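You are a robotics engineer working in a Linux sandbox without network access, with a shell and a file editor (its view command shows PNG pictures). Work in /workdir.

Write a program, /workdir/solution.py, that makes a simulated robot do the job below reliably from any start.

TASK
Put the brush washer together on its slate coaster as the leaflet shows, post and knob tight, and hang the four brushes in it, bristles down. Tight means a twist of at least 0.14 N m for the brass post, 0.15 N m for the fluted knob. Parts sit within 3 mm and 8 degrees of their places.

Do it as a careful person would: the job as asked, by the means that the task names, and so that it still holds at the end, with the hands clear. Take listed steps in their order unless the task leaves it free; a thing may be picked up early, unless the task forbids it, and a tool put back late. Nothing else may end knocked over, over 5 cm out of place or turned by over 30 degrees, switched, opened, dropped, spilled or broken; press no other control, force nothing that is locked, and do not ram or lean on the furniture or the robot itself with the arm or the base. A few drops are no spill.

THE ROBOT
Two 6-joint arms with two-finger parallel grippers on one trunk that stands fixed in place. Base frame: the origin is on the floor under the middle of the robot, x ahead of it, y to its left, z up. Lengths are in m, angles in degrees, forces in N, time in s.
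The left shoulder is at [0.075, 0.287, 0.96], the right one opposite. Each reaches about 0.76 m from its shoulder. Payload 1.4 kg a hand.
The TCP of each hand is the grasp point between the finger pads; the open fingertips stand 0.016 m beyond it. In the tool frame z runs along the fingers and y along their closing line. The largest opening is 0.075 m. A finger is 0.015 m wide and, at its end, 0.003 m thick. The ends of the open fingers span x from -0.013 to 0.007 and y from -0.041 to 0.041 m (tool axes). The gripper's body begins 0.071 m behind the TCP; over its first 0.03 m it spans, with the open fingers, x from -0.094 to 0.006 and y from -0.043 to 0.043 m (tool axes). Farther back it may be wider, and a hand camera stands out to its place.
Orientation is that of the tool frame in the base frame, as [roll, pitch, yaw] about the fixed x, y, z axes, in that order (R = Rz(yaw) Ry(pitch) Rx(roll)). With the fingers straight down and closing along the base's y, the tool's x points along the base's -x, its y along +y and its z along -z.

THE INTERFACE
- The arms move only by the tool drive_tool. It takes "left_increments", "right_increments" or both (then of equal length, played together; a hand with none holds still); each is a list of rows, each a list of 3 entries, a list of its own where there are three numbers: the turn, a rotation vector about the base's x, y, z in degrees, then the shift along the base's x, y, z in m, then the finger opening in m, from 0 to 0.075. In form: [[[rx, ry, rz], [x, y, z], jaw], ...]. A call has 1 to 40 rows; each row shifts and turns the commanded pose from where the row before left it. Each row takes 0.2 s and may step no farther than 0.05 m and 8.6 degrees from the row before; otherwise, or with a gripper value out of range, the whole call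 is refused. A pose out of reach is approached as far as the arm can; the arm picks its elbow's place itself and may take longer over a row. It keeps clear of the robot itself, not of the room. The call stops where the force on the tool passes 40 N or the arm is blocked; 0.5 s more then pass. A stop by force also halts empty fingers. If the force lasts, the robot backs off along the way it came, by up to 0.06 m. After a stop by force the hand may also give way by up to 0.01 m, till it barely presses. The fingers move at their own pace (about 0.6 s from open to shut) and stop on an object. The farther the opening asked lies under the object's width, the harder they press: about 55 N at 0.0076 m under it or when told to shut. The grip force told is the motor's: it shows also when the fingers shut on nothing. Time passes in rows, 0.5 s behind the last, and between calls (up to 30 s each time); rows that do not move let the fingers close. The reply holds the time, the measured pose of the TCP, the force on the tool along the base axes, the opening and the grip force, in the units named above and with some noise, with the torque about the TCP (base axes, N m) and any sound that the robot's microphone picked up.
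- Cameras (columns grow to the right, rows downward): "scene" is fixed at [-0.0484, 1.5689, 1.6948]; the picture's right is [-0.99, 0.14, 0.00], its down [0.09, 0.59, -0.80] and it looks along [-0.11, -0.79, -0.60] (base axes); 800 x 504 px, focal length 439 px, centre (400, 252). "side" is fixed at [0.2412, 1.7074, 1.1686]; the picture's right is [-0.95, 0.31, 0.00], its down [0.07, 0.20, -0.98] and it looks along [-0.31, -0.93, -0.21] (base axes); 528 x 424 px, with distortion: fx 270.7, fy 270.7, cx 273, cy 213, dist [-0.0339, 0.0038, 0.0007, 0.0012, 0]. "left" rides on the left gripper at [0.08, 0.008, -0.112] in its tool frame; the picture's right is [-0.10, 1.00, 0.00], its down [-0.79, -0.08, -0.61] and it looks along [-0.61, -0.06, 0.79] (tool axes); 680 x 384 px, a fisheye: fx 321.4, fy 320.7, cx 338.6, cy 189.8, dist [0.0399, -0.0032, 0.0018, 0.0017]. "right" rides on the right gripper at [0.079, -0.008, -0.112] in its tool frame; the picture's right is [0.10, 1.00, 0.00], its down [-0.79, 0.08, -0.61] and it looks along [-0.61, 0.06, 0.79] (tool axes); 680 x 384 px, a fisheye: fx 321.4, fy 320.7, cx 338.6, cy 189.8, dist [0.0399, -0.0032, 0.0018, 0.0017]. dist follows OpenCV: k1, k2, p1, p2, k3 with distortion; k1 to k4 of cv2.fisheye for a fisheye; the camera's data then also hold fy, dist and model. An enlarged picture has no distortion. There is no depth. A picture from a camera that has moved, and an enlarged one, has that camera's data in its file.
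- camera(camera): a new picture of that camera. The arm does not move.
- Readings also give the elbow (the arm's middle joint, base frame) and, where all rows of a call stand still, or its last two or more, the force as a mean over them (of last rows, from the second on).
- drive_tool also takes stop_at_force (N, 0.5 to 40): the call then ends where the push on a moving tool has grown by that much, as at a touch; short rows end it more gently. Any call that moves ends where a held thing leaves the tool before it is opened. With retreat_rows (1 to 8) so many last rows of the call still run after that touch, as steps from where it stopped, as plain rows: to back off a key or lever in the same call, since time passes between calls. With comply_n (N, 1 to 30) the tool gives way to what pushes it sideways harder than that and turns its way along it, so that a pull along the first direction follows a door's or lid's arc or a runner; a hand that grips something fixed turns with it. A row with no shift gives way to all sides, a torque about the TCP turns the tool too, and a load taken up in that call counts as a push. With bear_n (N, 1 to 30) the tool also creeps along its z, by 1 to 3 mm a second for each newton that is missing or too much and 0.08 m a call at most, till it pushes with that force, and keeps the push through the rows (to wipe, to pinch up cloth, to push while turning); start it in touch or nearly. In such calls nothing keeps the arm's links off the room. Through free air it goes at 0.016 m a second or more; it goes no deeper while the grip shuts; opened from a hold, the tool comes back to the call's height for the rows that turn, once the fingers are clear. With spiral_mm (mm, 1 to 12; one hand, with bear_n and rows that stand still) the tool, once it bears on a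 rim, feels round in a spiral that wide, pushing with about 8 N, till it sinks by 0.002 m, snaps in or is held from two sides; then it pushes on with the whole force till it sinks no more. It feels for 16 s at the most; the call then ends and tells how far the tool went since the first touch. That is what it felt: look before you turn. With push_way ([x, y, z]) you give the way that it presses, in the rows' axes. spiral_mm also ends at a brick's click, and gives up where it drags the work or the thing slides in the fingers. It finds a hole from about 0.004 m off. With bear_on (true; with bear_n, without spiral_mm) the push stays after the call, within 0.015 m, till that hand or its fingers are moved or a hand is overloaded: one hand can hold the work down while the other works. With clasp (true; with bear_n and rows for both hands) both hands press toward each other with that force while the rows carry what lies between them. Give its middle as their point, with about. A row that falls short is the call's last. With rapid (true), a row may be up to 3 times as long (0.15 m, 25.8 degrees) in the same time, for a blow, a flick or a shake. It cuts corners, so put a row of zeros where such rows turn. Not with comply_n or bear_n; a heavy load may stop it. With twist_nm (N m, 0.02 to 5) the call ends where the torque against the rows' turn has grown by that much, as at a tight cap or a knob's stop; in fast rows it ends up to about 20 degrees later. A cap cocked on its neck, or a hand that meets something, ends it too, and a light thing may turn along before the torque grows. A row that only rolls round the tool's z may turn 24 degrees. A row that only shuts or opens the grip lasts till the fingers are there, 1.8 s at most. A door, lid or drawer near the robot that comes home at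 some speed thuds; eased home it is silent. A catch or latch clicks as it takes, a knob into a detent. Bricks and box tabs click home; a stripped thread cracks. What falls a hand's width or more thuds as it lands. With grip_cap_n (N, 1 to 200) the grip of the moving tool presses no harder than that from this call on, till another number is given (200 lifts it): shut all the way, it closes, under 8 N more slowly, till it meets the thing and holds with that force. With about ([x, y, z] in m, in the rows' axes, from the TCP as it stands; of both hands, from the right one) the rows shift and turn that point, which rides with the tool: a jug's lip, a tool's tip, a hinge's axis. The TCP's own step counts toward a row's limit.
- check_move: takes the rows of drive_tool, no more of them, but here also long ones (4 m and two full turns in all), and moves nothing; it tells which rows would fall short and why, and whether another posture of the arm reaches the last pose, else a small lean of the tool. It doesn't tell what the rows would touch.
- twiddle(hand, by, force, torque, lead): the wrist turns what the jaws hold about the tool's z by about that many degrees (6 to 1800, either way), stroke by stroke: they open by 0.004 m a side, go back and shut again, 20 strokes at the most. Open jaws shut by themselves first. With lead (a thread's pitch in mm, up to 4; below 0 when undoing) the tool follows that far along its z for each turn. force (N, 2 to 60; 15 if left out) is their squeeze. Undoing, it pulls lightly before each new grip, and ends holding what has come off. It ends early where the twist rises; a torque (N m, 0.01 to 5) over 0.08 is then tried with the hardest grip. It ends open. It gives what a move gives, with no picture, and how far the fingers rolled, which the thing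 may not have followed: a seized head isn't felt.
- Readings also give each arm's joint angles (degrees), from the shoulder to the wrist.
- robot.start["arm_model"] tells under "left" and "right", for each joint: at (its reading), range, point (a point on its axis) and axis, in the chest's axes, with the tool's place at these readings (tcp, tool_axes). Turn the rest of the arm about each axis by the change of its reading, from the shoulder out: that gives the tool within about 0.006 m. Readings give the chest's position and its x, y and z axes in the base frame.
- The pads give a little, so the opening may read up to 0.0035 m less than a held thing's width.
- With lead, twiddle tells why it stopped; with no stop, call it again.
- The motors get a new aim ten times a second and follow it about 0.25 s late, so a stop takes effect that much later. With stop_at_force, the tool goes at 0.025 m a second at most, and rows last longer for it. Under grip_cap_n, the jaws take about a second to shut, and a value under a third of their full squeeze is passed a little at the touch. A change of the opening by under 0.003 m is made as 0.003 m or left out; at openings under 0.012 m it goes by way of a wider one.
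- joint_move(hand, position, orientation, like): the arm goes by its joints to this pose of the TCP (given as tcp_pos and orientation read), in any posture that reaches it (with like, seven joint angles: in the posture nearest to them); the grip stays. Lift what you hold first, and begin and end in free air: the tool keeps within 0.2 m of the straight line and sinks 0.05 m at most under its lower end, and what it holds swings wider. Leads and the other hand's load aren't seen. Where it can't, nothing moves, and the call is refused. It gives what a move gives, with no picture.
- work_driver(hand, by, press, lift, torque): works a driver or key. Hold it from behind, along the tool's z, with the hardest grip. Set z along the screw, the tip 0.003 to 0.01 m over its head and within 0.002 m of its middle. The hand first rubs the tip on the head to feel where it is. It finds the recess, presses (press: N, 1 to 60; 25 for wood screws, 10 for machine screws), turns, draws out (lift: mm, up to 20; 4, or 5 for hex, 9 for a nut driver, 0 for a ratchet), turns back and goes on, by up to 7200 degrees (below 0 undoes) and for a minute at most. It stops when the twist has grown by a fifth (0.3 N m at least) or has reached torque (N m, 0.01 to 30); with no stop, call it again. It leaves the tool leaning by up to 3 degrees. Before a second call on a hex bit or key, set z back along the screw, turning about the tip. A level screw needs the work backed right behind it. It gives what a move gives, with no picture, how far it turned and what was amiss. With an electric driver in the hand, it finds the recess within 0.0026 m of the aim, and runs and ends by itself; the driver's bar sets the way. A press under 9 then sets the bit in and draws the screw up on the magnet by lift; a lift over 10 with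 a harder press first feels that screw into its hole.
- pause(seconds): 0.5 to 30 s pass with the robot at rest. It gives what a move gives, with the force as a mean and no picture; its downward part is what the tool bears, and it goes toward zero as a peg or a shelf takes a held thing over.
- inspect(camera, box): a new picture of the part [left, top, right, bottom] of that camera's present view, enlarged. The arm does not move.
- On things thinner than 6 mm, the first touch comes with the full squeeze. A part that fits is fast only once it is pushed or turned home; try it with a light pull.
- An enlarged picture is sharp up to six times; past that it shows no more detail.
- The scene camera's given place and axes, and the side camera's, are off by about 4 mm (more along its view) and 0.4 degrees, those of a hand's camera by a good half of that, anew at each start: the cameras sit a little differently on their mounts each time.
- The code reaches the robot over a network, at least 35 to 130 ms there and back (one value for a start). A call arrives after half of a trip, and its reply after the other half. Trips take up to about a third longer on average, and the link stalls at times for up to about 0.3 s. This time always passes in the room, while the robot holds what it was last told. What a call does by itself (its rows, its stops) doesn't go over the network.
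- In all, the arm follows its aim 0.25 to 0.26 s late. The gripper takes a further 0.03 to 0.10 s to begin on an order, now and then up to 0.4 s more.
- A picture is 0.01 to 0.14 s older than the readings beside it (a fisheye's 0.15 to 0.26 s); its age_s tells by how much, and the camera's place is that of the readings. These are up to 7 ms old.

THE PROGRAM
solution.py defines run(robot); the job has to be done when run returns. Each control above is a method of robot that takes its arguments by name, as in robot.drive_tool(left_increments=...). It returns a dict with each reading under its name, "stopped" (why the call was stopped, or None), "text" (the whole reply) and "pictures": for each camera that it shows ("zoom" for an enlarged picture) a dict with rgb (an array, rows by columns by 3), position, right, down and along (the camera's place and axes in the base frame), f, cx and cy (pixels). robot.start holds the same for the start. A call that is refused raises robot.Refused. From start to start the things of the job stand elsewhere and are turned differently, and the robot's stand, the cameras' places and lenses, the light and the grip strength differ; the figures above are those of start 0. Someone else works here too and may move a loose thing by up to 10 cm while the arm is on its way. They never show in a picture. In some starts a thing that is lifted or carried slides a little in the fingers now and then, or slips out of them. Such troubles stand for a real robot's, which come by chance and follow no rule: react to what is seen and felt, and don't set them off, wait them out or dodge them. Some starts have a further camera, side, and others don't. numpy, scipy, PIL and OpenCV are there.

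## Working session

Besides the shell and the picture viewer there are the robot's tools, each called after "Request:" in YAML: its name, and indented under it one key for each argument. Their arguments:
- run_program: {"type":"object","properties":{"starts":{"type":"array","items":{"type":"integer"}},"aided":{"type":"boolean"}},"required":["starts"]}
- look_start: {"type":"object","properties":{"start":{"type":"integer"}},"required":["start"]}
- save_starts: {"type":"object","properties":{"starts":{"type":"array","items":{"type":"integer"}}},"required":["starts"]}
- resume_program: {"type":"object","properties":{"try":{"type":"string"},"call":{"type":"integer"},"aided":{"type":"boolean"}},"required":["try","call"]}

Start 0 reads:
clock: 0.0
left_tcp_pos: [0.2569, 0.0889, 1.0199]
left_orientation: [-179.6, -0.2, 179.8]
left_ft_force: [0.0, 0.2, 0.3]
left_wrist_torque: [-0.01, 0.0, -0.04]
left_gripper_width: 0.075
left_grasp_force: 0.0
left_joint angles: [41.0, 11.2, 0.0, 83.2, 85.5, 89.6, 40.8]
left_elbow: [0.1141, 0.253, 1.219]
right_tcp_pos: [0.2371, -0.4901, 0.9601]
right_orientation: [-179.5, -0.4, 179.9]
right_ft_force: [-0.3, -0.3, 0.6]
right_wrist_torque: [-0.02, 0.0, -0.01]
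right_gripper_width: 0.075
right_grasp_force: 0.0
right_joint angles: [-40.3, 4.4, 0.0, 104.6, 70.9, 90.7, -40.2]
right_elbow: [0.0911, -0.326, 1.223]
chest position: [0.0001, 0.0001, 0.96]
chest axes: [[1.0, 0.0, 0.0], [0.0, 1.0, 0.0], [0.0, 0.0, 1.0]]
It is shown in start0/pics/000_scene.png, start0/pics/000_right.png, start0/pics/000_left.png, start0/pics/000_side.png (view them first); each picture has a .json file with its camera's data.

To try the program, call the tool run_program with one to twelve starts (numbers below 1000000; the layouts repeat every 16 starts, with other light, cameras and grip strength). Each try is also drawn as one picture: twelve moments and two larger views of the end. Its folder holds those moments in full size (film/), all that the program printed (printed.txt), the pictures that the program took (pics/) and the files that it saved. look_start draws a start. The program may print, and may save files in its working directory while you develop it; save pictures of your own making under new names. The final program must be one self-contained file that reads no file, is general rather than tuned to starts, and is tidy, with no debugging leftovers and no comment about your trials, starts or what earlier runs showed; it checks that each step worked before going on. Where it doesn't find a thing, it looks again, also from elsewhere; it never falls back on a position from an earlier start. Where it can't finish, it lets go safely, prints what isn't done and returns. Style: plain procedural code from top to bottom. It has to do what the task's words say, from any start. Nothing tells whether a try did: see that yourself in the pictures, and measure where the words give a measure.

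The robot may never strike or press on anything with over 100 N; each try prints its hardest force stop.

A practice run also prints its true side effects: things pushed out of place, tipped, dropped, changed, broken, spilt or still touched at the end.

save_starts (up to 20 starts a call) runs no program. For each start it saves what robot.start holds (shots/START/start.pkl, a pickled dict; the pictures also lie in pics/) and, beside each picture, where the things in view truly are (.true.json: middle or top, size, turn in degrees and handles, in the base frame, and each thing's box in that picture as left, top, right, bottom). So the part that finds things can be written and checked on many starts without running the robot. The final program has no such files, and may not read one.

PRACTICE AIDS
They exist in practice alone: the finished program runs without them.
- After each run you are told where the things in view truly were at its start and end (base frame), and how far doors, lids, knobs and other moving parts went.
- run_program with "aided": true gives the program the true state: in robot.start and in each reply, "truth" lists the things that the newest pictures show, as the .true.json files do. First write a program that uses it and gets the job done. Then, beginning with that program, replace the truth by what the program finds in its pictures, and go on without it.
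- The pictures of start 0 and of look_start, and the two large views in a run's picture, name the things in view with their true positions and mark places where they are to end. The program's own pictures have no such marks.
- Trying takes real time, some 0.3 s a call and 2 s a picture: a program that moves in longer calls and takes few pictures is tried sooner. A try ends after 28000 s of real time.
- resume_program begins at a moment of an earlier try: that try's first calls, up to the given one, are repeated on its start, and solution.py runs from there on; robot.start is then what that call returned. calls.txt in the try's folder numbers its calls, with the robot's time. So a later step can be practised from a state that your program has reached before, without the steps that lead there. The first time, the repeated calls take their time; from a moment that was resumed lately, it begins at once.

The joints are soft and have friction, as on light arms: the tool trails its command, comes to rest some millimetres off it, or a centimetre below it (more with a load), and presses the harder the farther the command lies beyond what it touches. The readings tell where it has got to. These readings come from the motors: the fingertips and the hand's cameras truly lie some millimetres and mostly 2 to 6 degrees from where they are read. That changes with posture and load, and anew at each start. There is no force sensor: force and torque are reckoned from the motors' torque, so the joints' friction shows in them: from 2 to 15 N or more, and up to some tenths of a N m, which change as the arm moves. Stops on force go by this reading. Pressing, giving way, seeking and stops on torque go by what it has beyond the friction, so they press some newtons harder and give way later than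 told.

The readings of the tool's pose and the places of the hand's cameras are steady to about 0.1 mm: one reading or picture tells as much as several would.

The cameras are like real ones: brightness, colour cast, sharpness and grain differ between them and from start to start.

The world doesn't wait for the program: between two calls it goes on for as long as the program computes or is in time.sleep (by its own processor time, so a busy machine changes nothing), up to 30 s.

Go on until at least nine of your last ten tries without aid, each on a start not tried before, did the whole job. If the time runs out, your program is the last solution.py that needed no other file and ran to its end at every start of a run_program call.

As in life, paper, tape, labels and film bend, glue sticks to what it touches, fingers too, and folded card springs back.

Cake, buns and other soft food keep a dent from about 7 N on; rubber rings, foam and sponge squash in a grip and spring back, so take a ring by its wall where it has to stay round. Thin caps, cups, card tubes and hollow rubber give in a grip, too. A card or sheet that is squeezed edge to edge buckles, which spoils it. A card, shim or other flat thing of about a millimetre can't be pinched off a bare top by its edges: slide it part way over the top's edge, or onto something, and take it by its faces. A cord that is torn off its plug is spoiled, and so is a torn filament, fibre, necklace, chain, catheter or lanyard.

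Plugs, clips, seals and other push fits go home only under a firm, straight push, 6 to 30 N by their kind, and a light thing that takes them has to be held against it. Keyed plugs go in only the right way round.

```bash
cd /workdir; ls -laR . | head -50; cat start0/pics/*.json; nproc; free -g; python3 -V
```

```text
.:
total 16
drwxr-xr-x  4 agent agent 4096 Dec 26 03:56 .
drwxr-xr-x 22 root  root  4096 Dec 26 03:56 ..
drwxr-xr-x  2 agent agent 4096 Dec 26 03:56 pics
drwxr-xr-x  3 agent agent 4096 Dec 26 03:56 start0

./pics:
total 8
drwxr-xr-x 2 agent agent 4096 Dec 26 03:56 .
drwxr-xr-x 4 agent agent 4096 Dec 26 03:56 ..

./start0:
total 12
drwxr-xr-x 3 agent agent 4096 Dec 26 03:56 .
drwxr-xr-x 4 agent agent 4096 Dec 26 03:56 ..
drwxr-xr-x 2 agent agent 4096 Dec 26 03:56 pics

./start0/pics:
total 1652
drwxr-xr-x 2 agent agent   4096 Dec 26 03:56 .
drwxr-xr-x 3 agent agent   4096 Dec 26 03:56 ..
-rw-r--r-- 1 agent agent    276 Jan  1  1970 000_left.json
-rw-r--r-- 1 agent agent 340532 Jan  1  1970 000_left.png
-rw-r--r-- 1 agent agent    273 Jan  1  1970 000_right.json
-rw-r--r-- 1 agent agent 383830 Jan  1  1970 000_right.png
-rw-r--r-- 1 agent agent    198 Jan  1  1970 000_scene.json
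-rw-r--r-- 1 agent agent 605493 Jan  1  1970 000_scene.png
-rw-r--r-- 1 agent agent    276 Jan  1  1970 000_side.json
-rw-r--r-- 1 agent agent 327852 Jan  1  1970 000_side.png
{"position": [0.1781, 0.0986, 1.1322], "right": [0.1022, 0.9948, -0.0074], "down": [0.7892, -0.0765, 0.6093], "along": [0.6055, -0.0682, -0.7929], "f": 321.4, "cx": 338.6, "cy": 189.8, "fy": 320.7, "dist": [0.0399, -0.0032, 0.0018, 0.0017], "model": "fisheye", "age_s": 0.216}{"position": [0.1583, -0.4969, 1.0729], "right": [-0.094, 0.9955, -0.0087], "down": [0.7923, 0.0801, 0.6048], "along": [0.6029, 0.05, -0.7963], "f": 321.4, "cx": 338.6, "cy": 189.8, "fy": 320.7, "dist": [0.0399, -0.0032, 0.0018, 0.0017], "model": "fisheye", "age_s": 0.191}{"position": [-0.0484, 1.5689, 1.6948], "right": [-0.9898, 0.1425, 0.0], "down": [0.0851, 0.5913, -0.802], "along": [-0.1143, -0.7938, -0.5974], "f": 439.0, "cx": 400.0, "cy": 252.0, "age_s": 0.108}{"position": [0.2412, 1.7074, 1.1686], "right": [-0.9493, 0.3143, 0.0], "down": [0.0661, 0.1995, -0.9777], "along": [-0.3073, -0.9281, -0.2102], "f": 270.7, "cx": 273.0, "cy": 213.0, "fy": 270.7, "dist": [-0.0339, 0.0038, 0.0007, 0.0012, 0], "model": "radial", "age_s": 0.076}2
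               total        used        free      shared  buff/cache   available
Mem:               3           0           3           0           0           3
Swap:              0           0           0
Python 3.13.15
```

View /workdir/start0/pics/000_scene.png

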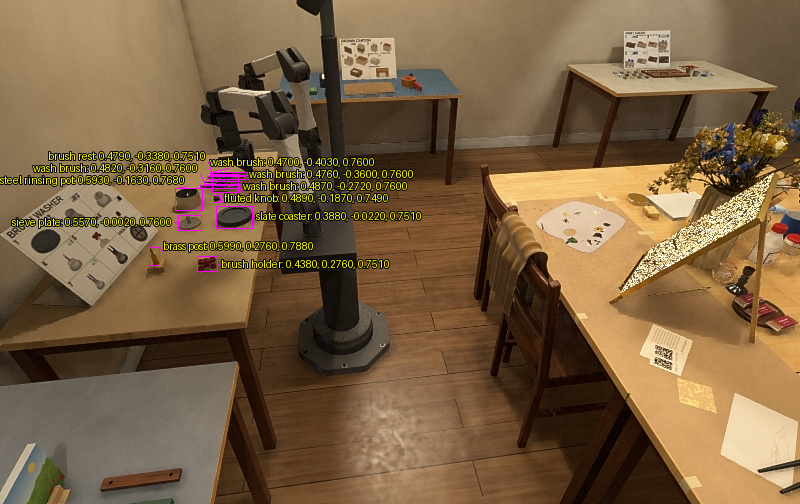

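View /workdir/start0/pics/000_right.png

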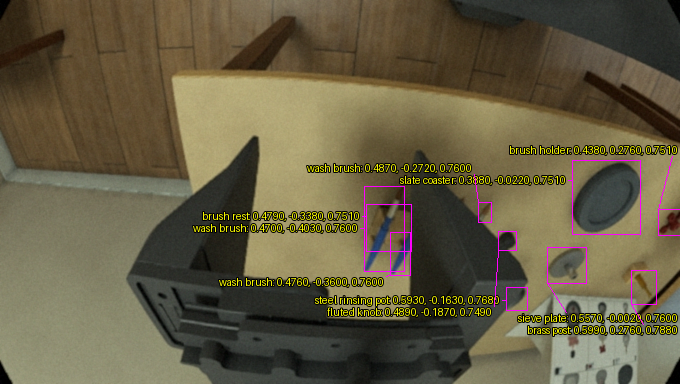

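View /workdir/start0/pics/000_left.png

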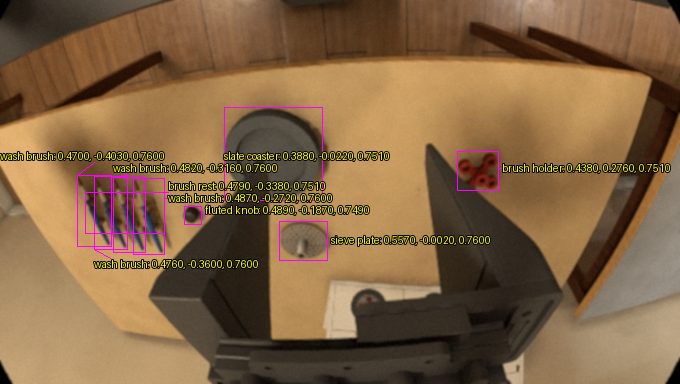

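View /workdir/start0/pics/000_side.png

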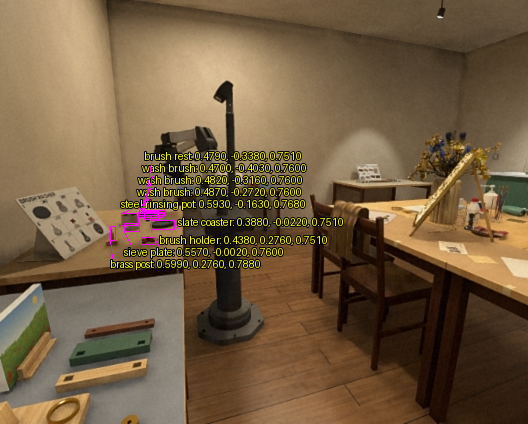

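Request:
save_starts:
  starts: [0,1,2,3,4,5,6,7,8,9,10,11,12,13,14,15]

```text
shots/0: start.pkl, pics/000_scene.true.json, pics/000_right.true.json, pics/000_left.true.json, pics/000_side.true.json
shots/1: start.pkl, pics/000_scene.true.json, pics/000_right.true.json, pics/000_left.true.json, pics/000_side.true.json
shots/2: start.pkl, pics/000_scene.true.json, pics/000_right.true.json, pics/000_left.true.json, pics/000_side.true.json
shots/3: start.pkl, pics/000_scene.true.json, pics/000_right.true.json, pics/000_left.true.json, pics/000_side.true.json
shots/4: start.pkl, pics/000_scene.true.json, pics/000_right.true.json, pics/000_left.true.json, pics/000_side.true.json
shots/5: start.pkl, pics/000_scene.true.json, pics/000_right.true.json, pics/000_left.true.json, pics/000_side.true.json
shots/6: start.pkl, pics/000_scene.true.json, pics/000_right.true.json, pics/000_left.true.json, pics/000_side.true.json
shots/7: start.pkl, pics/000_scene.true.json, pics/000_right.true.json, pics/000_left.true.json, pics/000_side.true.json
shots/8: start.pkl, pics/000_scene.true.json, pics/000_right.true.json, pics/000_left.true.json, pics/000_side.true.json
shots/9: start.pkl, pics/000_scene.true.json, pics/000_right.true.json, pics/000_left.true.json, pics/000_side.true.json
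shots/10: start.pkl, pics/000_scene.true.json, pics/000_right.true.json, pics/000_left.true.json, pics/000_side.true.json
shots/11: start.pkl, pics/000_scene.true.json, pics/000_right.true.json, pics/000_left.true.json, pics/000_side.true.json
shots/12: start.pkl, pics/000_scene.true.json, pics/000_right.true.json, pics/000_left.true.json, pics/000_side.true.json
shots/13: start.pkl, pics/000_scene.true.json, pics/000_right.true.json, pics/000_left.true.json, pics/000_side.true.json
shots/14: start.pkl, pics/000_scene.true.json, pics/000_right.true.json, pics/000_left.true.json, pics/000_side.true.json
shots/15: start.pkl, pics/000_scene.true.json, pics/000_right.true.json, pics/000_left.true.json, pics/000_side.true.json
```

```bash
cd /workdir; cat > solution.py <<'E'
import numpy as np
def run(robot):
    print(robot.start.keys())
    print(robot.start['text'])
    print(robot.start['arm_model'])
    print(robot.start.get('truth'))
    r=robot.inspect(camera='scene',box=[0,180,170,320])
    print(r['text'])
    r=robot.inspect(camera='scene',box=[130,160,270,280])
    r=robot.inspect(camera='scene',box=[0,190,90,270])
    r=robot.inspect(camera='scene',box=[70,190,160,270])
    r=robot.inspect(camera='scene',box=[30,230,130,310])
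    r=robot.inspect(camera='left',box=[430,130,520,210])
    r=robot.inspect(camera='left',box=[210,95,340,200])
    r=robot.inspect(camera='left',box=[265,205,345,275])
    r=robot.inspect(camera='left',box=[60,160,220,270])
    print(r['text']); print({k:v for k,v in r['pictures']['zoom'].items() if k!='rgb'}, r['pictures']['zoom']['rgb'].shape)
E
```

```text
(no output)
```

Request:
run_program:
  starts: [0]
  aided: true

```text
start 0: the program ran to its end; ended at 1 s after 9 calls; force stops 0; side effects: none; picture: runs/002_start0/film.png
truly, at the start (base frame, m): slate coaster middle [0.388, -0.022, 0.751], turned 1.0 degrees; steel rinsing pot middle [0.593, -0.163, 0.768], turned -94.0 degrees; sieve plate middle [0.557, -0.002, 0.76], turned 24.0 degrees; brush holder middle [0.438, 0.276, 0.751], turned 58.0 degrees; wash brush middle [0.487, -0.272, 0.76], turned -97.0 degrees; wash brush middle [0.482, -0.316, 0.76], turned -97.0 degrees; wash brush middle [0.476, -0.36, 0.76], turned -97.0 degrees; wash brush middle [0.47, -0.403, 0.76], turned -97.0 degrees; brass post middle [0.599, 0.276, 0.788], turned -87.0 degrees; fluted knob middle [0.489, -0.187, 0.749], turned -84.0 degrees; brush rest middle [0.479, -0.338, 0.751], turned -7.0 degrees
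truly, at the end (base frame, m): slate coaster middle [0.388, -0.022, 0.751], turned 1.0 degrees; steel rinsing pot middle [0.593, -0.163, 0.768], turned -94.0 degrees; sieve plate middle [0.557, -0.002, 0.76], turned 24.0 degrees; brush holder middle [0.438, 0.276, 0.751], turned 58.0 degrees; wash brush middle [0.487, -0.272, 0.76], turned -97.0 degrees; wash brush middle [0.482, -0.316, 0.76], turned -97.0 degrees; wash brush middle [0.476, -0.36, 0.76], turned -97.0 degrees; wash brush middle [0.47, -0.403, 0.76], turned -97.0 degrees; brass post middle [0.599, 0.276, 0.788], turned -87.0 degrees; fluted knob middle [0.489, -0.187, 0.749], turned -84.0 degrees; brush rest middle [0.479, -0.338, 0.751], turned -7.0 degrees
8.0], [2.0, 178.0], [-118.0, 118.0]], 'point': [[0.06, -0.3, -0.0409], [0.0753, -0.3129, 0.0], [0.0753, -0.3129, 0.0], [0.0907, -0.326, 0.2632], [0.2823, -0.4885, 0.2401], [0.3125, -0.5141, 0.1661], [0.2821, -0.4889, 0.1308]], 'axis': [[0.0, 0.0, 1.0], [0.6467, 0.7627, 0.0], [0.0, 0.0, 0.0], [0.6467, 0.7627, 0.0], [0.6467, 0.7627, 0.0], [-0.7627, 0.6467, -0.0004], [-0.0076, -0.0096, -0.9999]], 'slides': [False, False, False, False, False, False, False], 'tcp': [0.2371, -0.49, 0.0001], 'tool_axes': [[-1.0, 0.0025, 0.0076], [0.0024, 1.0, -0.0096], [-0.0076, -0.0096, -0.9999]]}}
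[{'name': 'slate coaster', 'centre': [0.388, -0.022, 0.751], 'size': [0.137, 0.137, 0.023], 'yaw': 1.0, 'tilt': 0, 'foot_top_z': [0.74, 0.763]}, {'name': 'steel rinsing pot', 'centre': [0.593, -0.163, 0.768], 'size': [0.093, 0.093, 0.056], 'yaw': -94.0, 'tilt': 0, 'foot_top_z': [0.74, 0.796]}, {'name': 'sieve plate', 'centre': [0.557, -0.002, 0.76], 'size': [0.082, 0.082, 0.04], 'yaw': 24.0, 'tilt': 0, 'foot_top_z': [0.74, 0.78]}, {'name': 'brush holder', 'centre': [0.438, 0.276, 0.751], 'size': [0.078, 0.078, 0.022], 'yaw': 58.0, 'tilt': 0, 'foot_top_z': [0.74, 0.762]}, {'name': 'wash brush', 'centre': [0.487, -0.272, 0.76], 'size': [0.013, 0.013, 0.17], 'yaw': -97.0, 'tilt': 90, 'foot_top_z': [0.753, 0.767]}, {'name': 'wash brush', 'centre': [0.482, -0.316, 0.76], 'size': [0.013, 0.013, 0.17], 'yaw': -97.0, 'tilt': 90, 'foot_top_z': [0.753, 0.767]}, {'name': 'wash brush', 'centre': [0.476, -0.36, 0.76], 'size': [0.013, 0.013, 0.17], 'yaw': -97.0, 'tilt': 90, 'foot_top_z': [0.753, 0.767]}, {'name': 'wash brush', 'centre': [0.47, -0.403, 0.76], 'size': [0.013, 0.013, 0.17], 'yaw': -97.0, 'tilt': 90, 'foot_top_z': [0.753, 0.767]}, {'name': 'brass post', 'centre': [0.599, 0.276, 0.788], 'size': [0.019, 0.019, 0.085], 'yaw': -87.0, 'tilt': 0, 'foot_top_z': [0.746, 0.831]}, {'name': 'fluted knob', 'centre': [0.489, -0.187, 0.749], 'size': [0.027, 0.027, 0.019], 'yaw': -84.0, 'tilt': 0, 'foot_top_z': [0.74, 0.759]}, {'name': 'brush rest', 'centre': [0.479, -0.338, 0.751], 'size': [0.068, 0.16, 0.022], 'yaw': -7.0, 'tilt': 0, 'foot_top_z': [0.74, 0.762]}]
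3.60 times; it has an f, cx and cy of its own
2.76 times; it has an f, cx and cy of its own
{'position': array([0.1781, 0.0985, 1.1322]), 'right': array([ 0.1023,  0.9947, -0.0076]), 'down': array([ 0.7893, -0.0765,  0.6093]), 'along': array([ 0.6055, -0.0684, -0.7929]), 'f': 886.5, 'cx': 1021.3, 'cy': 246.0, 'age_s': 0.239} (680, 680, 3)
```

```bash
cd /workdir; ls -R runs/002_start0; head -c 5000 runs/002_start0/printed.txt; cat runs/002_start0/calls.txt; cat shots/0/pics/000_left.true.json; pip list 2>/dev/null
```

```text
runs/002_start0:
calls.txt
film
film.png
pics
printed.txt
solution.py

runs/002_start0/film:
00_0s.png
01_0s.png
02_0s.png
03_0s.png
04_0s.png
05_0s.png
06_1s.png
07_1s.png
08_1s.png
09_1s.png
10_1s.png
11_1s.png

runs/002_start0/pics:
000_left.json
000_left.png
000_right.json
000_right.png
000_scene.json
000_scene.png
000_side.json
000_side.png
001_zoom.json
001_zoom.png
002_zoom.json
002_zoom.png
003_zoom.json
003_zoom.png
004_zoom.json
004_zoom.png
005_zoom.json
005_zoom.png
006_zoom.json
006_zoom.png
007_zoom.json
007_zoom.png
008_zoom.json
008_zoom.png
009_zoom.json
009_zoom.png
dict_keys(['stopped', 'text', 'clock', 'left_tcp_pos', 'left_orientation', 'left_ft_force', 'left_wrist_torque', 'left_gripper_width', 'left_grasp_force', 'left_joint angles', 'left_elbow', 'right_tcp_pos', 'right_orientation', 'right_ft_force', 'right_wrist_torque', 'right_gripper_width', 'right_grasp_force', 'right_joint angles', 'right_elbow', 'chest position', 'chest axes', 'truth', 'pictures', 'arm_model'])
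clock: 0.0
left_tcp_pos: [0.2569, 0.0889, 1.0199]
left_orientation: [-179.6, -0.2, 179.8]
left_ft_force: [0.0, 0.2, 0.3]
left_wrist_torque: [-0.01, 0.0, -0.04]
left_gripper_width: 0.075
left_grasp_force: 0.0
left_joint angles: [41.0, 11.2, 0.0, 83.2, 85.5, 89.6, 40.8]
left_elbow: [0.1141, 0.253, 1.219]
right_tcp_pos: [0.2371, -0.4901, 0.9601]
right_orientation: [-179.5, -0.4, 179.9]
right_ft_force: [-0.3, -0.3, 0.6]
right_wrist_torque: [-0.02, 0.0, -0.01]
right_gripper_width: 0.075
right_grasp_force: 0.0
right_joint angles: [-40.3, 4.4, 0.0, 104.6, 70.9, 90.7, -40.2]
right_elbow: [0.0911, -0.326, 1.223]
chest position: [0.0001, 0.0001, 0.96]
chest axes: [[1.0, 0.0, 0.0], [0.0, 1.0, 0.0], [0.0, 0.0, 1.0]]
{'left': {'at': [41.03, 11.17, 0.0, 83.22, 85.5, 89.55, 40.82], 'range': [[-148.0, 173.0], [-88.0, 118.0], [0.0, 0.0], [2.0, 175.0], [-88.0, 88.0], [2.0, 178.0], [-118.0, 118.0]], 'point': [[0.06, 0.3, -0.0409], [0.0751, 0.2869, 0.0], [0.0751, 0.2869, 0.0], [0.1136, 0.2533, 0.259], [0.3014, 0.0899, 0.3001], [0.3313, 0.0639, 0.2262], [0.3014, 0.0896, 0.1908]], 'axis': [[0.0, 0.0, -1.0], [0.6565, 0.7543, 0.0], [0.0, 0.0, 0.0], [0.6565, 0.7543, 0.0], [0.6565, 0.7543, 0.0], [0.7543, -0.6565, 0.002], [0.0036, 0.0072, 1.0]], 'slides': [False, False, False, False, False, False, False], 'tcp': [0.2569, 0.0888, 0.0599], 'tool_axes': [[-1.0, 0.0037, 0.0036], [0.0036, 1.0, -0.0072], [-0.0036, -0.0072, -1.0]]}, 'right': {'at': [-40.3, 4.41, 0.0, 104.62, 70.95, 90.7, -40.16], 'range': [[-148.0, 173.0], [-88.0, 118.0], [0.0, 0.0], [2.0, 175.0], [-88.0, 88.0], [2.0, 178.0], [-118.0, 118.0]], 'point': [[0.06, -0.3, -0.0409], [0.0753, -0.3129, 0.0], [0.0753, -0.3129, 0.0], [0.0907, -0.326, 0.2632], [0.2823, -0.4885, 0.2401], [0.3125, -0.5141, 0.1661], [0.2821, -0.4889, 0.1308]], 'axis':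 [[0.0, 0.0, 1.0], [0.6467, 0.7627, 0.0], [0.0, 0.0, 0.0], [0.6467, 0.7627, 0.0], [0.6467, 0.7627, 0.0], [-0.7627, 0.6467, -0.0004], [-0.0076, -0.0096, -0.9999]], 'slides': [False, False, False, False, False, False, False], 'tcp': [0.2371, -0.49, 0.0001], 'tool_axes': [[-1.0, 0.0025, 0.0076], [0.0024, 1.0, -0.0096], [-0.0076, -0.0096, -0.9999]]}}
[{'name': 'slate coaster', 'centre': [0.388, -0.022, 0.751], 'size': [0.137, 0.137, 0.023], 'yaw': 1.0, 'tilt': 0, 'foot_top_z': [0.74, 0.763]}, {'name': 'steel rinsing pot', 'centre': [0.593, -0.163, 0.768], 'size': [0.093, 0.093, 0.056], 'yaw': -94.0, 'tilt': 0, 'foot_top_z': [0.74, 0.796]}, {'name': 'sieve plate', 'centre': [0.557, -0.002, 0.76], 'size': [0.082, 0.082, 0.04], 'yaw': 24.0, 'tilt': 0, 'foot_top_z': [0.74, 0.78]}, {'name': 'brush holder', 'centre': [0.438, 0.276, 0.751], 'size': [0.078, 0.078, 0.022], 'yaw': 58.0, 'tilt': 0, 'foot_top_z': [0.74, 0.762]}, {'name': 'wash brush', 'centre': [0.487, -0.272, 0.76], 'size': [0.013, 0.013, 0.17], 'yaw': -97.0, 'tilt': 90, 'foot_top_z': [0.753, 0.767]}, {'name': 'wash brush', 'centre': [0.482, -0.316, 0.76], 'size': [0.013, 0.013, 0.17], 'yaw': -97.0, 'tilt': 90, 'foot_top_z': [0.753, 0.767]}, {'name': 'wash brush', 'centre': [0.476, -0.36, 0.76], 'size': [0.013, 0.013, 0.17], 'yaw': -97.0, 'tilt': 90, 'foot_top_z': [0.753, 0.767]}, {'name': 'wash brush', 'centre': [0.47, -0.403, 0.76], 'size': [0.013, 0.013, 0.17], 'yaw': -97.0, 'tilt': 90, 'foot_top_z': [0.753, 0.767]}, {'name': 'brass post', 'centre': [0.599, 0.276, 0.788], 'size': [0.019, 0.019, 0.085], 'yaw': -87.0, 'tilt': 0, 'foot_top_z': [0.746, 0.831]}, {'name': 'fluted knob', 'centre': [0.489, -0.187, 0.749], 'size': [0.027, 0.027, 0.019], 'yaw': -84.0, 'tilt': 0, 'foot_top_z': [0.74, 0.759]}, {'name': 'brush rest',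 'centre': [0.479, -0.338, 0.751], 'size': [0.068, 0.16, 0.022], 'yaw': -7.0, 'tilt': 0, 'foot_top_z': [0.74, 0.762]}]
3.60 times; it has an f, cx and cy of its own
2.76 times; it has an f, cx and cy of its own
{'position': array([0.1781, 0.0985, 1.1322]), 'right': array([ 0.1023,  0.9947, -0.0076]), 'down': array([ 0.7893, -0.0765,  0.6093]), 'along': array([ 0.6055, -0.0684, -0.7929]), 'f': 886.5, 'cx': 1021.3, 'cy': 246.0, 'age_s': 0.239} (680, 680, 3)
1 0.1 s inspect
2 0.1 s inspect
3 0.2 s inspect
4 0.3 s inspect
5 0.4 s inspect
6 0.5 s inspect
7 0.6 s inspect
8 0.6 s inspect
9 0.7 s inspect
{"time_s": 0.0, "things": [{"name": "slate coaster", "centre": [0.388, -0.022, 0.751], "size": [0.137, 0.137, 0.023], "yaw": 1.0, "tilt": 0, "foot_top_z": [0.74, 0.763], "box": [224, 107, 322, 200]}, {"name": "steel rinsing pot", "centre": [0.593, -0.163, 0.768], "size": [0.093, 0.093, 0.056], "yaw": -94.0, "tilt": 0, "foot_top_z": [0.74, 0.796]}, {"name": "sieve plate", "centre": [0.557, -0.002, 0.76], "size": [0.082, 0.082, 0.04], "yaw": 24.0, "tilt": 0, "foot_top_z": [0.74, 0.78], "box": [279, 221, 327, 260]}, {"name": "brush holder", "centre": [0.438, 0.276, 0.751], "size": [0.078, 0.078, 0.022], "yaw": 58.0, "tilt": 0, "foot_top_z": [0.74, 0.762], "box": [457, 151, 498, 190]}, {"name": "wash brush", "centre": [0.487, -0.272, 0.76], "size": [0.013, 0.013, 0.17], "yaw": -97.0, "tilt": 90, "foot_top_z": [0.753, 0.767], "box": [133, 178, 164, 254]}, {"name": "wash brush", "centre": [0.482, -0.316, 0.76], "size": [0.013, 0.013, 0.17], "yaw": -97.0, "tilt": 90, "foot_top_z": [0.753, 0.767], "box": [113, 177, 145, 252]}, {"name": "wash brush", "centre": [0.476, -0.36, 0.76], "size": [0.013, 0.013, 0.17], "yaw": -97.0, "tilt": 90, "foot_top_z": [0.753, 0.767], "box": [94, 176, 127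, 249]}, {"name": "wash brush", "centre": [0.47, -0.403, 0.76], "size": [0.013, 0.013, 0.17], "yaw": -97.0, "tilt": 90, "foot_top_z": [0.753, 0.767], "box": [77, 175, 111, 246]}, {"name": "brass post", "centre": [0.599, 0.276, 0.788], "size": [0.019, 0.019, 0.085], "yaw": -87.0, "tilt": 0, "foot_top_z": [0.746, 0.831]}, {"name": "fluted knob", "centre": [0.489, -0.187, 0.749], "size": [0.027, 0.027, 0.019], "yaw": -84.0, "tilt": 0, "foot_top_z": [0.74, 0.759], "box": [184, 206, 201, 224]}, {"name": "brush rest", "centre": [0.479, -0.338, 0.751], "size": [0.068, 0.16, 0.022], "yaw": -7.0, "tilt": 0, "foot_top_z": [0.74, 0.762], "box": [85, 192, 164, 233]}]}
```

View /workdir/runs/002_start0/pics/001_zoom.png

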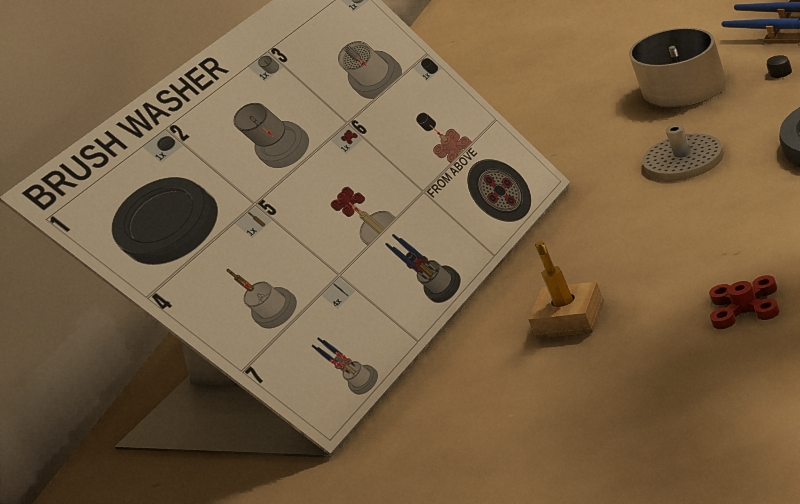

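View /workdir/runs/002_start0/pics/002_zoom.png

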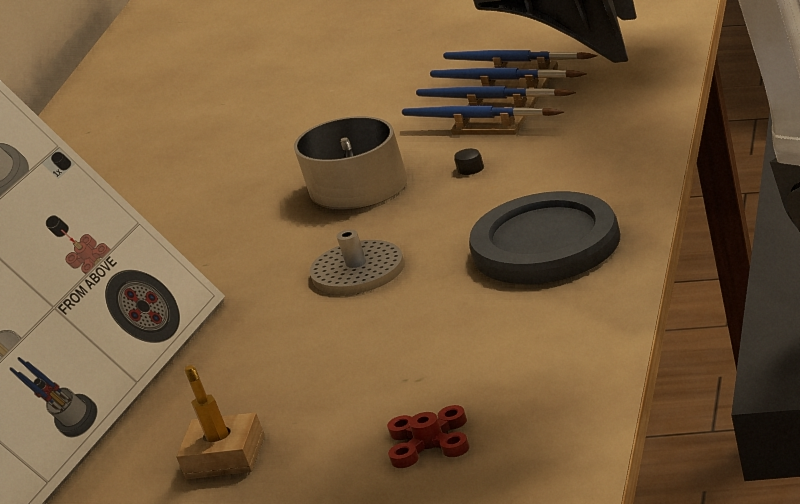

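View /workdir/runs/002_start0/film.png

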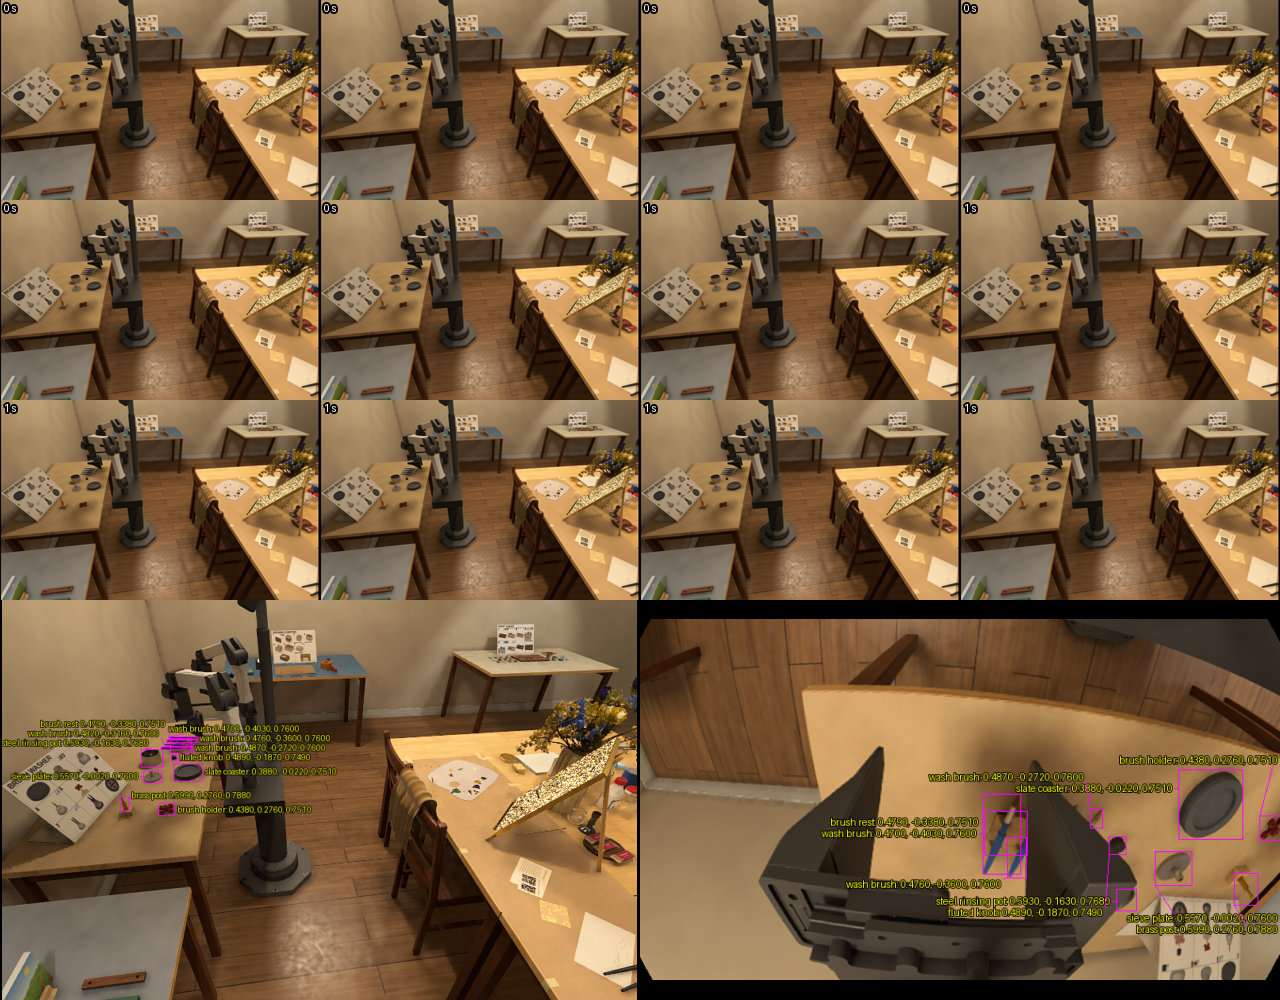

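```bash
cd /workdir; cat > lay.py <<'E'
import pickle,json,numpy as np,glob
from PIL import Image
for s in range(16):
    st=pickle.load(open(f'shots/{s}/start.pkl','rb'))
    t=json.load(open(f'shots/{s}/pics/000_scene.true.json'))['things']
    print('==',s,list(st['pictures']),st['left_tcp_pos'],st['right_tcp_pos'],st['chest position'],st['pictures']['scene']['position'],st['pictures']['scene']['f'])
    print('   ','; '.join(f"{x['name'].split()[-1]} {x['centre']} {x['yaw']:.0f}" for x in t))
    print('   ',[x['size'] for x in t if x['name']!='wash brush'] )
ims=[Image.open(f'shots/{s}/pics/000_scene.png') for s in range(16)]
W=Image.new('RGB',(4*480,4*302))
for i,im in enumerate(ims): W.paste(im.resize((480,302)),(i%4*480,i//4*302))
W.save('m.png')
E
python3 lay.py
```

```text
== 0 ['scene', 'right', 'left', 'side'] [0.2569, 0.0889, 1.0199] [0.2371, -0.4901, 0.9601] [0.0001, 0.0001, 0.96] [-0.0484  1.5689  1.6948] 439.0
    coaster [0.388, -0.022, 0.751] 1; pot [0.593, -0.163, 0.768] -94; plate [0.557, -0.002, 0.76] 24; holder [0.438, 0.276, 0.751] 58; brush [0.487, -0.272, 0.76] -97; brush [0.482, -0.316, 0.76] -97; brush [0.476, -0.36, 0.76] -97; brush [0.47, -0.403, 0.76] -97; post [0.599, 0.276, 0.788] -87; knob [0.489, -0.187, 0.749] -84; rest [0.479, -0.338, 0.751] -7
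    [[0.137, 0.137, 0.023], [0.093, 0.093, 0.056], [0.082, 0.082, 0.04], [0.078, 0.078, 0.022], [0.019, 0.019, 0.085], [0.027, 0.027, 0.019], [0.068, 0.16, 0.022]]
== 1 ['scene', 'right', 'left', 'side'] [0.3538, 0.1768, 0.9611] [0.2793, -0.4404, 0.9613] [0.0, 0.0001, 0.9601] [-0.6666  2.0058  1.8428] 626.3
    coaster [0.323, 0.071, 0.751] 25; pot [0.283, 0.27, 0.768] 178; plate [0.54, 0.122, 0.76] 137; holder [0.369, 0.433, 0.751] -172; brush [0.422, -0.112, 0.76] -85; brush [0.426, -0.156, 0.76] -85; brush [0.429, -0.2, 0.76] -85; brush [0.433, -0.244, 0.76] -85; post [0.466, 0.339, 0.788] -52; knob [0.579, -0.057, 0.749] -153; block [0.466, 0.339, 0.752] -52; rest [0.427, -0.178, 0.751] 5
    [[0.137, 0.137, 0.023], [0.093, 0.093, 0.056], [0.082, 0.082, 0.04], [0.078, 0.078, 0.022], [0.019, 0.019, 0.085], [0.027, 0.027, 0.019], [0.05, 0.05, 0.024], [0.068, 0.16, 0.022]]
== 2 ['scene', 'right', 'left', 'side'] [0.3438, 0.1966, 0.9621] [0.3017, -0.1418, 1.013] [0.0001, -0.0001, 0.9601] [-1.4003  1.3118  2.1602] 439.6
    coaster [0.35, 0.003, 0.751] 74; pot [0.304, 0.358, 0.768] 173; plate [0.388, 0.171, 0.76] -73; holder [0.316, 0.538, 0.751] -95; brush [0.414, -0.187, 0.76] -85; brush [0.417, -0.231, 0.76] -85; brush [0.421, -0.275, 0.76] -85; brush [0.424, -0.318, 0.76] -85; post [0.432, 0.397, 0.788] -62; knob [0.474, 0.0, 0.749] 1; block [0.432, 0.397, 0.752] -62; leaflet [0.608, 0.316, 0.873] -83; rest [0.419, -0.253, 0.751] 5
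    [[0.137, 0.137, 0.023], [0.093, 0.093, 0.056], [0.082, 0.082, 0.04], [0.078, 0.078, 0.022], [0.019, 0.019, 0.085], [0.027, 0.027, 0.019], [0.05, 0.05, 0.024], [0.42, 0.193, 0.265], [0.068, 0.16, 0.022]]
== 3 ['scene', 'right', 'left', 'side'] [0.3001, 0.146, 1.0054] [0.2652, -0.456, 1.0098] [0.0002, -0.0002, 0.9601] [-0.2441  1.499   1.9387] 473.0
    coaster [0.238, 0.044, 0.751] 83; pot [0.227, 0.236, 0.768] 118; plate [0.467, 0.116, 0.76] 8; holder [0.441, 0.516, 0.751] 179; brush [0.433, -0.179, 0.76] -97; brush [0.427, -0.222, 0.76] -97; brush [0.422, -0.266, 0.76] -97; brush [0.417, -0.31, 0.76] -97; post [0.34, 0.284, 0.788] -90; knob [0.401, -0.049, 0.749] -168; block [0.34, 0.284, 0.752] -90; rest [0.425, -0.244, 0.751] -7
    [[0.137, 0.137, 0.023], [0.093, 0.093, 0.056], [0.082, 0.082, 0.04], [0.078, 0.078, 0.022], [0.019, 0.019, 0.085], [0.027, 0.027, 0.019], [0.05, 0.05, 0.024], [0.068, 0.16, 0.022]]
== 4 ['scene', 'right', 'left', 'side'] [0.2831, 0.1806, 1.0273] [0.2823, -0.4286, 0.9592] [-0.0, 0.0001, 0.9601] [-0.3247  1.5482  1.8152] 482.5
    coaster [0.385, 0.06, 0.751] -43; pot [0.331, 0.241, 0.768] 101; plate [0.472, 0.268, 0.76] 76; holder [0.361, 0.384, 0.751] 165; brush [0.554, -0.111, 0.76] -92; brush [0.552, -0.154, 0.76] -92; brush [0.55, -0.198, 0.76] -92; brush [0.548, -0.242, 0.76] -92; post [0.522, 0.371, 0.788] -130; knob [0.601, -0.001, 0.749] 171; block [0.522, 0.371, 0.752] -130; rest [0.551, -0.176, 0.751] -2
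    [[0.137, 0.137, 0.023], [0.093, 0.093, 0.056], [0.082, 0.082, 0.04], [0.078, 0.078, 0.022], [0.019, 0.019, 0.085], [0.027, 0.027, 0.019], [0.05, 0.05, 0.024], [0.068, 0.16, 0.022]]
== 5 ['scene', 'right', 'left', 'side'] [0.2939, 0.1591, 1.0075] [0.2648, -0.0607, 1.01] [-0.0001, 0.0002, 0.9601] [ 0.1252 -0.9146  1.6664] 629.8
    coaster [0.384, 0.067, 0.751] -92; pot [0.309, 0.235, 0.768] 4; plate [0.512, 0.232, 0.76] -8; holder [0.455, 0.458, 0.751] -123; brush [0.378, -0.152, 0.76] -122; brush [0.355, -0.189, 0.76] -122; brush [0.332, -0.227, 0.76] -122; brush [0.309, -0.264, 0.76] -122; post [0.51, 0.36, 0.788] -90; knob [0.52, -0.063, 0.749] -55; rest [0.343, -0.208, 0.751] -32; block [0.51, 0.36, 0.752] -90
    [[0.137, 0.137, 0.023], [0.093, 0.093, 0.056], [0.082, 0.082, 0.04], [0.078, 0.078, 0.022], [0.019, 0.019, 0.085], [0.027, 0.027, 0.019], [0.068, 0.16, 0.022], [0.05, 0.05, 0.024]]
== 6 ['scene', 'right', 'left', 'side'] [0.274, -0.0081, 0.9629] [0.1864, -0.5265, 0.9634] [-0.0, 0.0001, 0.96] [-0.8356  1.1911  1.8577] 371.6
    coaster [0.47, -0.202, 0.751] -4; pot [0.277, -0.153, 0.768] -99; plate [0.407, 0.01, 0.76] -104; holder [0.288, 0.088, 0.751] -81; brush [0.432, -0.369, 0.76] -87; brush [0.434, -0.413, 0.76] -87; brush [0.436, -0.457, 0.76] -87; brush [0.438, -0.501, 0.76] -87; post [0.558, 0.105, 0.788] -87; knob [0.313, -0.326, 0.749] 98; rest [0.435, -0.435, 0.751] 3; block [0.558, 0.105, 0.752] -87
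    [[0.137, 0.137, 0.023], [0.093, 0.093, 0.056], [0.082, 0.082, 0.04], [0.078, 0.078, 0.022], [0.019, 0.019, 0.085], [0.027, 0.027, 0.019], [0.068, 0.16, 0.022], [0.05, 0.05, 0.024]]
== 7 ['scene', 'right', 'left', 'side'] [0.2607, 0.4621, 0.9597] [0.3066, -0.131, 0.9611] [0.0001, -0.0, 0.9599] [-0.0975  1.9653  1.8907] 581.2
    coaster [0.467, -0.032, 0.751] 180; pot [0.371, 0.253, 0.768] 32; plate [0.547, 0.211, 0.76] -128; holder [0.451, 0.492, 0.751] -68; brush [0.412, -0.22, 0.76] -84; brush [0.417, -0.264, 0.76] -84; brush [0.422, -0.307, 0.76] -84; brush [0.426, -0.351, 0.76] -84; post [0.584, 0.377, 0.788] -122; knob [0.606, 0.08, 0.749] -14; rest [0.419, -0.286, 0.751] 6; block [0.584, 0.377, 0.752] -122
    [[0.137, 0.137, 0.023], [0.093, 0.093, 0.056], [0.082, 0.082, 0.04], [0.078, 0.078, 0.022], [0.019, 0.019, 0.085], [0.027, 0.027, 0.019], [0.068, 0.16, 0.022], [0.05, 0.05, 0.024]]
== 8 ['scene', 'right', 'left', 'side'] [0.3307, 0.2201, 0.9607] [0.2649, -0.063, 0.996] [-0.0, -0.0002, 0.96] [-0.8513  1.8478  2.0118] 554.2
    coaster [0.429, 0.033, 0.751] 65; pot [0.245, 0.229, 0.768] 127; plate [0.381, 0.319, 0.76] -100; holder [0.346, 0.621, 0.751] -39; brush [0.449, -0.11, 0.76] -107; brush [0.436, -0.152, 0.76] -107; brush [0.423, -0.194, 0.76] -107; brush [0.41, -0.236, 0.76] -107; post [0.414, 0.442, 0.788] -57; knob [0.213, 0.088, 0.749] -9; block [0.414, 0.442, 0.752] -57; rest [0.429, -0.173, 0.751] -17; leaflet [0.628, 0.416, 0.873] -78
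    [[0.137, 0.137, 0.023], [0.093, 0.093, 0.056], [0.082, 0.082, 0.04], [0.078, 0.078, 0.022], [0.019, 0.019, 0.085], [0.027, 0.027, 0.019], [0.05, 0.05, 0.024], [0.068, 0.16, 0.022], [0.42, 0.193, 0.265]]
== 9 ['scene', 'right', 'left', 'side'] [0.3083, 0.1305, 0.9613] [0.267, -0.4545, 0.9903] [-0.0, 0.0, 0.9599] [-0.9588  1.3716  1.7147] 361.2
    coaster [0.446, 0.059, 0.751] 129; pot [0.361, 0.238, 0.768] 49; plate [0.612, 0.12, 0.76] 94; holder [0.455, 0.469, 0.751] -110; brush [0.418, -0.212, 0.76] -65; brush [0.436, -0.252, 0.76] -65; brush [0.455, -0.292, 0.76] -65; brush [0.473, -0.332, 0.76] -65; post [0.484, 0.354, 0.788] -105; knob [0.638, -0.052, 0.749] -134; block [0.484, 0.354, 0.752] -105; rest [0.446, -0.272, 0.751] 25
    [[0.137, 0.137, 0.023], [0.093, 0.093, 0.056], [0.082, 0.082, 0.04], [0.078, 0.078, 0.022], [0.019, 0.019, 0.085], [0.027, 0.027, 0.019], [0.05, 0.05, 0.024], [0.068, 0.16, 0.022]]
== 10 ['scene', 'right', 'left', 'side'] [0.3134, 0.2401, 0.961] [0.2885, -0.4205, 0.959] [-0.0001, -0.0, 0.96] [-0.7814  1.8315  1.9378] 564.4
    coaster [0.486, 0.087, 0.751] 127; pot [0.352, 0.265, 0.768] -125; plate [0.498, 0.274, 0.76] -74; holder [0.41, 0.515, 0.751] 174; brush [0.504, -0.098, 0.76] -104; brush [0.493, -0.141, 0.76] -104; brush [0.482, -0.183, 0.76] -104; brush [0.471, -0.226, 0.76] -104; post [0.407, 0.41, 0.788] -73; knob [0.315, 0.061, 0.749] -145; block [0.407, 0.41, 0.752] -73; rest [0.487, -0.162, 0.751] -14
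    [[0.137, 0.137, 0.023], [0.093, 0.093, 0.056], [0.082, 0.082, 0.04], [0.078, 0.078, 0.022], [0.019, 0.019, 0.085], [0.027, 0.027, 0.019], [0.05, 0.05, 0.024], [0.068, 0.16, 0.022]]
== 11 ['scene', 'right', 'left', 'side'] [0.3203, 0.09, 0.9619] [0.2956, -0.1559, 0.9985] [-0.0001, -0.0001, 0.96] [-0.3513  1.6594  1.6887] 453.7
    coaster [0.392, -0.021, 0.751] -168; pot [0.224, 0.271, 0.768] 71; plate [0.399, 0.2, 0.76] -89; holder [0.416, 0.463, 0.751] 37; brush [0.422, -0.223, 0.76] -105; brush [0.411, -0.266, 0.76] -105; brush [0.399, -0.308, 0.76] -105; brush [0.388, -0.351, 0.76] -105; post [0.513, 0.256, 0.788] -115; knob [0.312, 0.115, 0.749] 156; rest [0.405, -0.287, 0.751] -15; block [0.513, 0.256, 0.752] -115; leaflet [0.682, 0.293, 0.873] -87
    [[0.137, 0.137, 0.023], [0.093, 0.093, 0.056], [0.082, 0.082, 0.04], [0.078, 0.078, 0.022], [0.019, 0.019, 0.085], [0.027, 0.027, 0.019], [0.068, 0.16, 0.022], [0.05, 0.05, 0.024], [0.42, 0.193, 0.265]]
== 12 ['scene', 'right', 'left', 'side'] [0.2917, 0.1648, 0.9863] [0.3158, -0.1079, 0.9847] [-0.0, 0.0, 0.9599] [-1.4576  1.2542  2.0034] 453.8
    coaster [0.455, -0.025, 0.751] 94; pot [0.358, 0.245, 0.768] -5; plate [0.5, 0.206, 0.76] -160; holder [0.572, 0.521, 0.751] -167; brush [0.451, -0.188, 0.76] -83; brush [0.456, -0.232, 0.76] -83; brush [0.461, -0.275, 0.76] -83; brush [0.467, -0.319, 0.76] -83; post [0.42, 0.421, 0.788] -115; knob [0.558, 0.062, 0.749] -175; rest [0.459, -0.253, 0.751] 7; block [0.42, 0.421, 0.752] -115
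    [[0.137, 0.137, 0.023], [0.093, 0.093, 0.056], [0.082, 0.082, 0.04], [0.078, 0.078, 0.022], [0.019, 0.019, 0.085], [0.027, 0.027, 0.019], [0.068, 0.16, 0.022], [0.05, 0.05, 0.024]]
== 13 ['scene', 'right', 'left', 'side'] [0.2856, 0.4242, 0.9585] [0.3123, -0.241, 1.0201] [-0.0001, -0.0001, 0.9599] [-0.4023 -0.5458  2.1506] 576.5
    coaster [0.529, -0.11, 0.751] -69; pot [0.494, 0.204, 0.768] -176; plate [0.477, 0.071, 0.76] 175; holder [0.433, 0.336, 0.751] 164; brush [0.396, -0.26, 0.76] -97; brush [0.391, -0.304, 0.76] -97; brush [0.386, -0.347, 0.76] -97; brush [0.381, -0.391, 0.76] -97; post [0.59, 0.235, 0.788] -83; knob [0.563, 0.078, 0.749] -44; rest [0.389, -0.325, 0.751] -7; block [0.59, 0.235, 0.752] -83
    [[0.137, 0.137, 0.023], [0.093, 0.093, 0.056], [0.082, 0.082, 0.04], [0.078, 0.078, 0.022], [0.019, 0.019, 0.085], [0.027, 0.027, 0.019], [0.068, 0.16, 0.022], [0.05, 0.05, 0.024]]
== 14 ['scene', 'right', 'left', 'side'] [0.3292, 0.2189, 0.9613] [0.2802, -0.4359, 0.9857] [-0.0001, -0.0001, 0.9601] [0.7712 1.0047 1.9358] 490.5
    coaster [0.475, 0.067, 0.751] 7; pot [0.331, 0.259, 0.768] 78; plate [0.56, 0.258, 0.76] -155; holder [0.39, 0.461, 0.751] 112; brush [0.487, -0.151, 0.76] -69; brush [0.503, -0.192, 0.76] -69; brush [0.519, -0.233, 0.76] -69; brush [0.535, -0.274, 0.76] -69; post [0.416, 0.361, 0.788] -98; knob [0.422, -0.068, 0.749] 49; block [0.416, 0.361, 0.752] -98; rest [0.511, -0.213, 0.751] 21; leaflet [0.753, 0.294, 0.873] -83
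    [[0.137, 0.137, 0.023], [0.093, 0.093, 0.056], [0.082, 0.082, 0.04], [0.078, 0.078, 0.022], [0.019, 0.019, 0.085], [0.027, 0.027, 0.019], [0.05, 0.05, 0.024], [0.068, 0.16, 0.022], [0.42, 0.193, 0.265]]
== 15 ['scene', 'right', 'left', 'side'] [0.2558, 0.0987, 1.0047] [0.3208, -0.0897, 0.9609] [0.0, 0.0001, 0.9601] [-0.3614  1.5246  1.874 ] 488.2
    coaster [0.425, 0.005, 0.751] -106; pot [0.228, 0.175, 0.768] -58; plate [0.378, 0.208, 0.76] -12; holder [0.212, 0.33, 0.751] -174; brush [0.449, -0.187, 0.76] -114; brush [0.431, -0.227, 0.76] -114; brush [0.413, -0.268, 0.76] -114; brush [0.395, -0.308, 0.76] -114; post [0.331, 0.32, 0.788] -115; knob [0.254, 0.021, 0.749] -88; rest [0.422, -0.248, 0.751] -24; block [0.331, 0.32, 0.752] -115; leaflet [0.652, 0.227, 0.873] -85
    [[0.137, 0.137, 0.023], [0.093, 0.093, 0.056], [0.082, 0.082, 0.04], [0.078, 0.078, 0.022], [0.019, 0.019, 0.085], [0.027, 0.027, 0.019], [0.068, 0.16, 0.022], [0.05, 0.05, 0.024], [0.42, 0.193, 0.265]]
```

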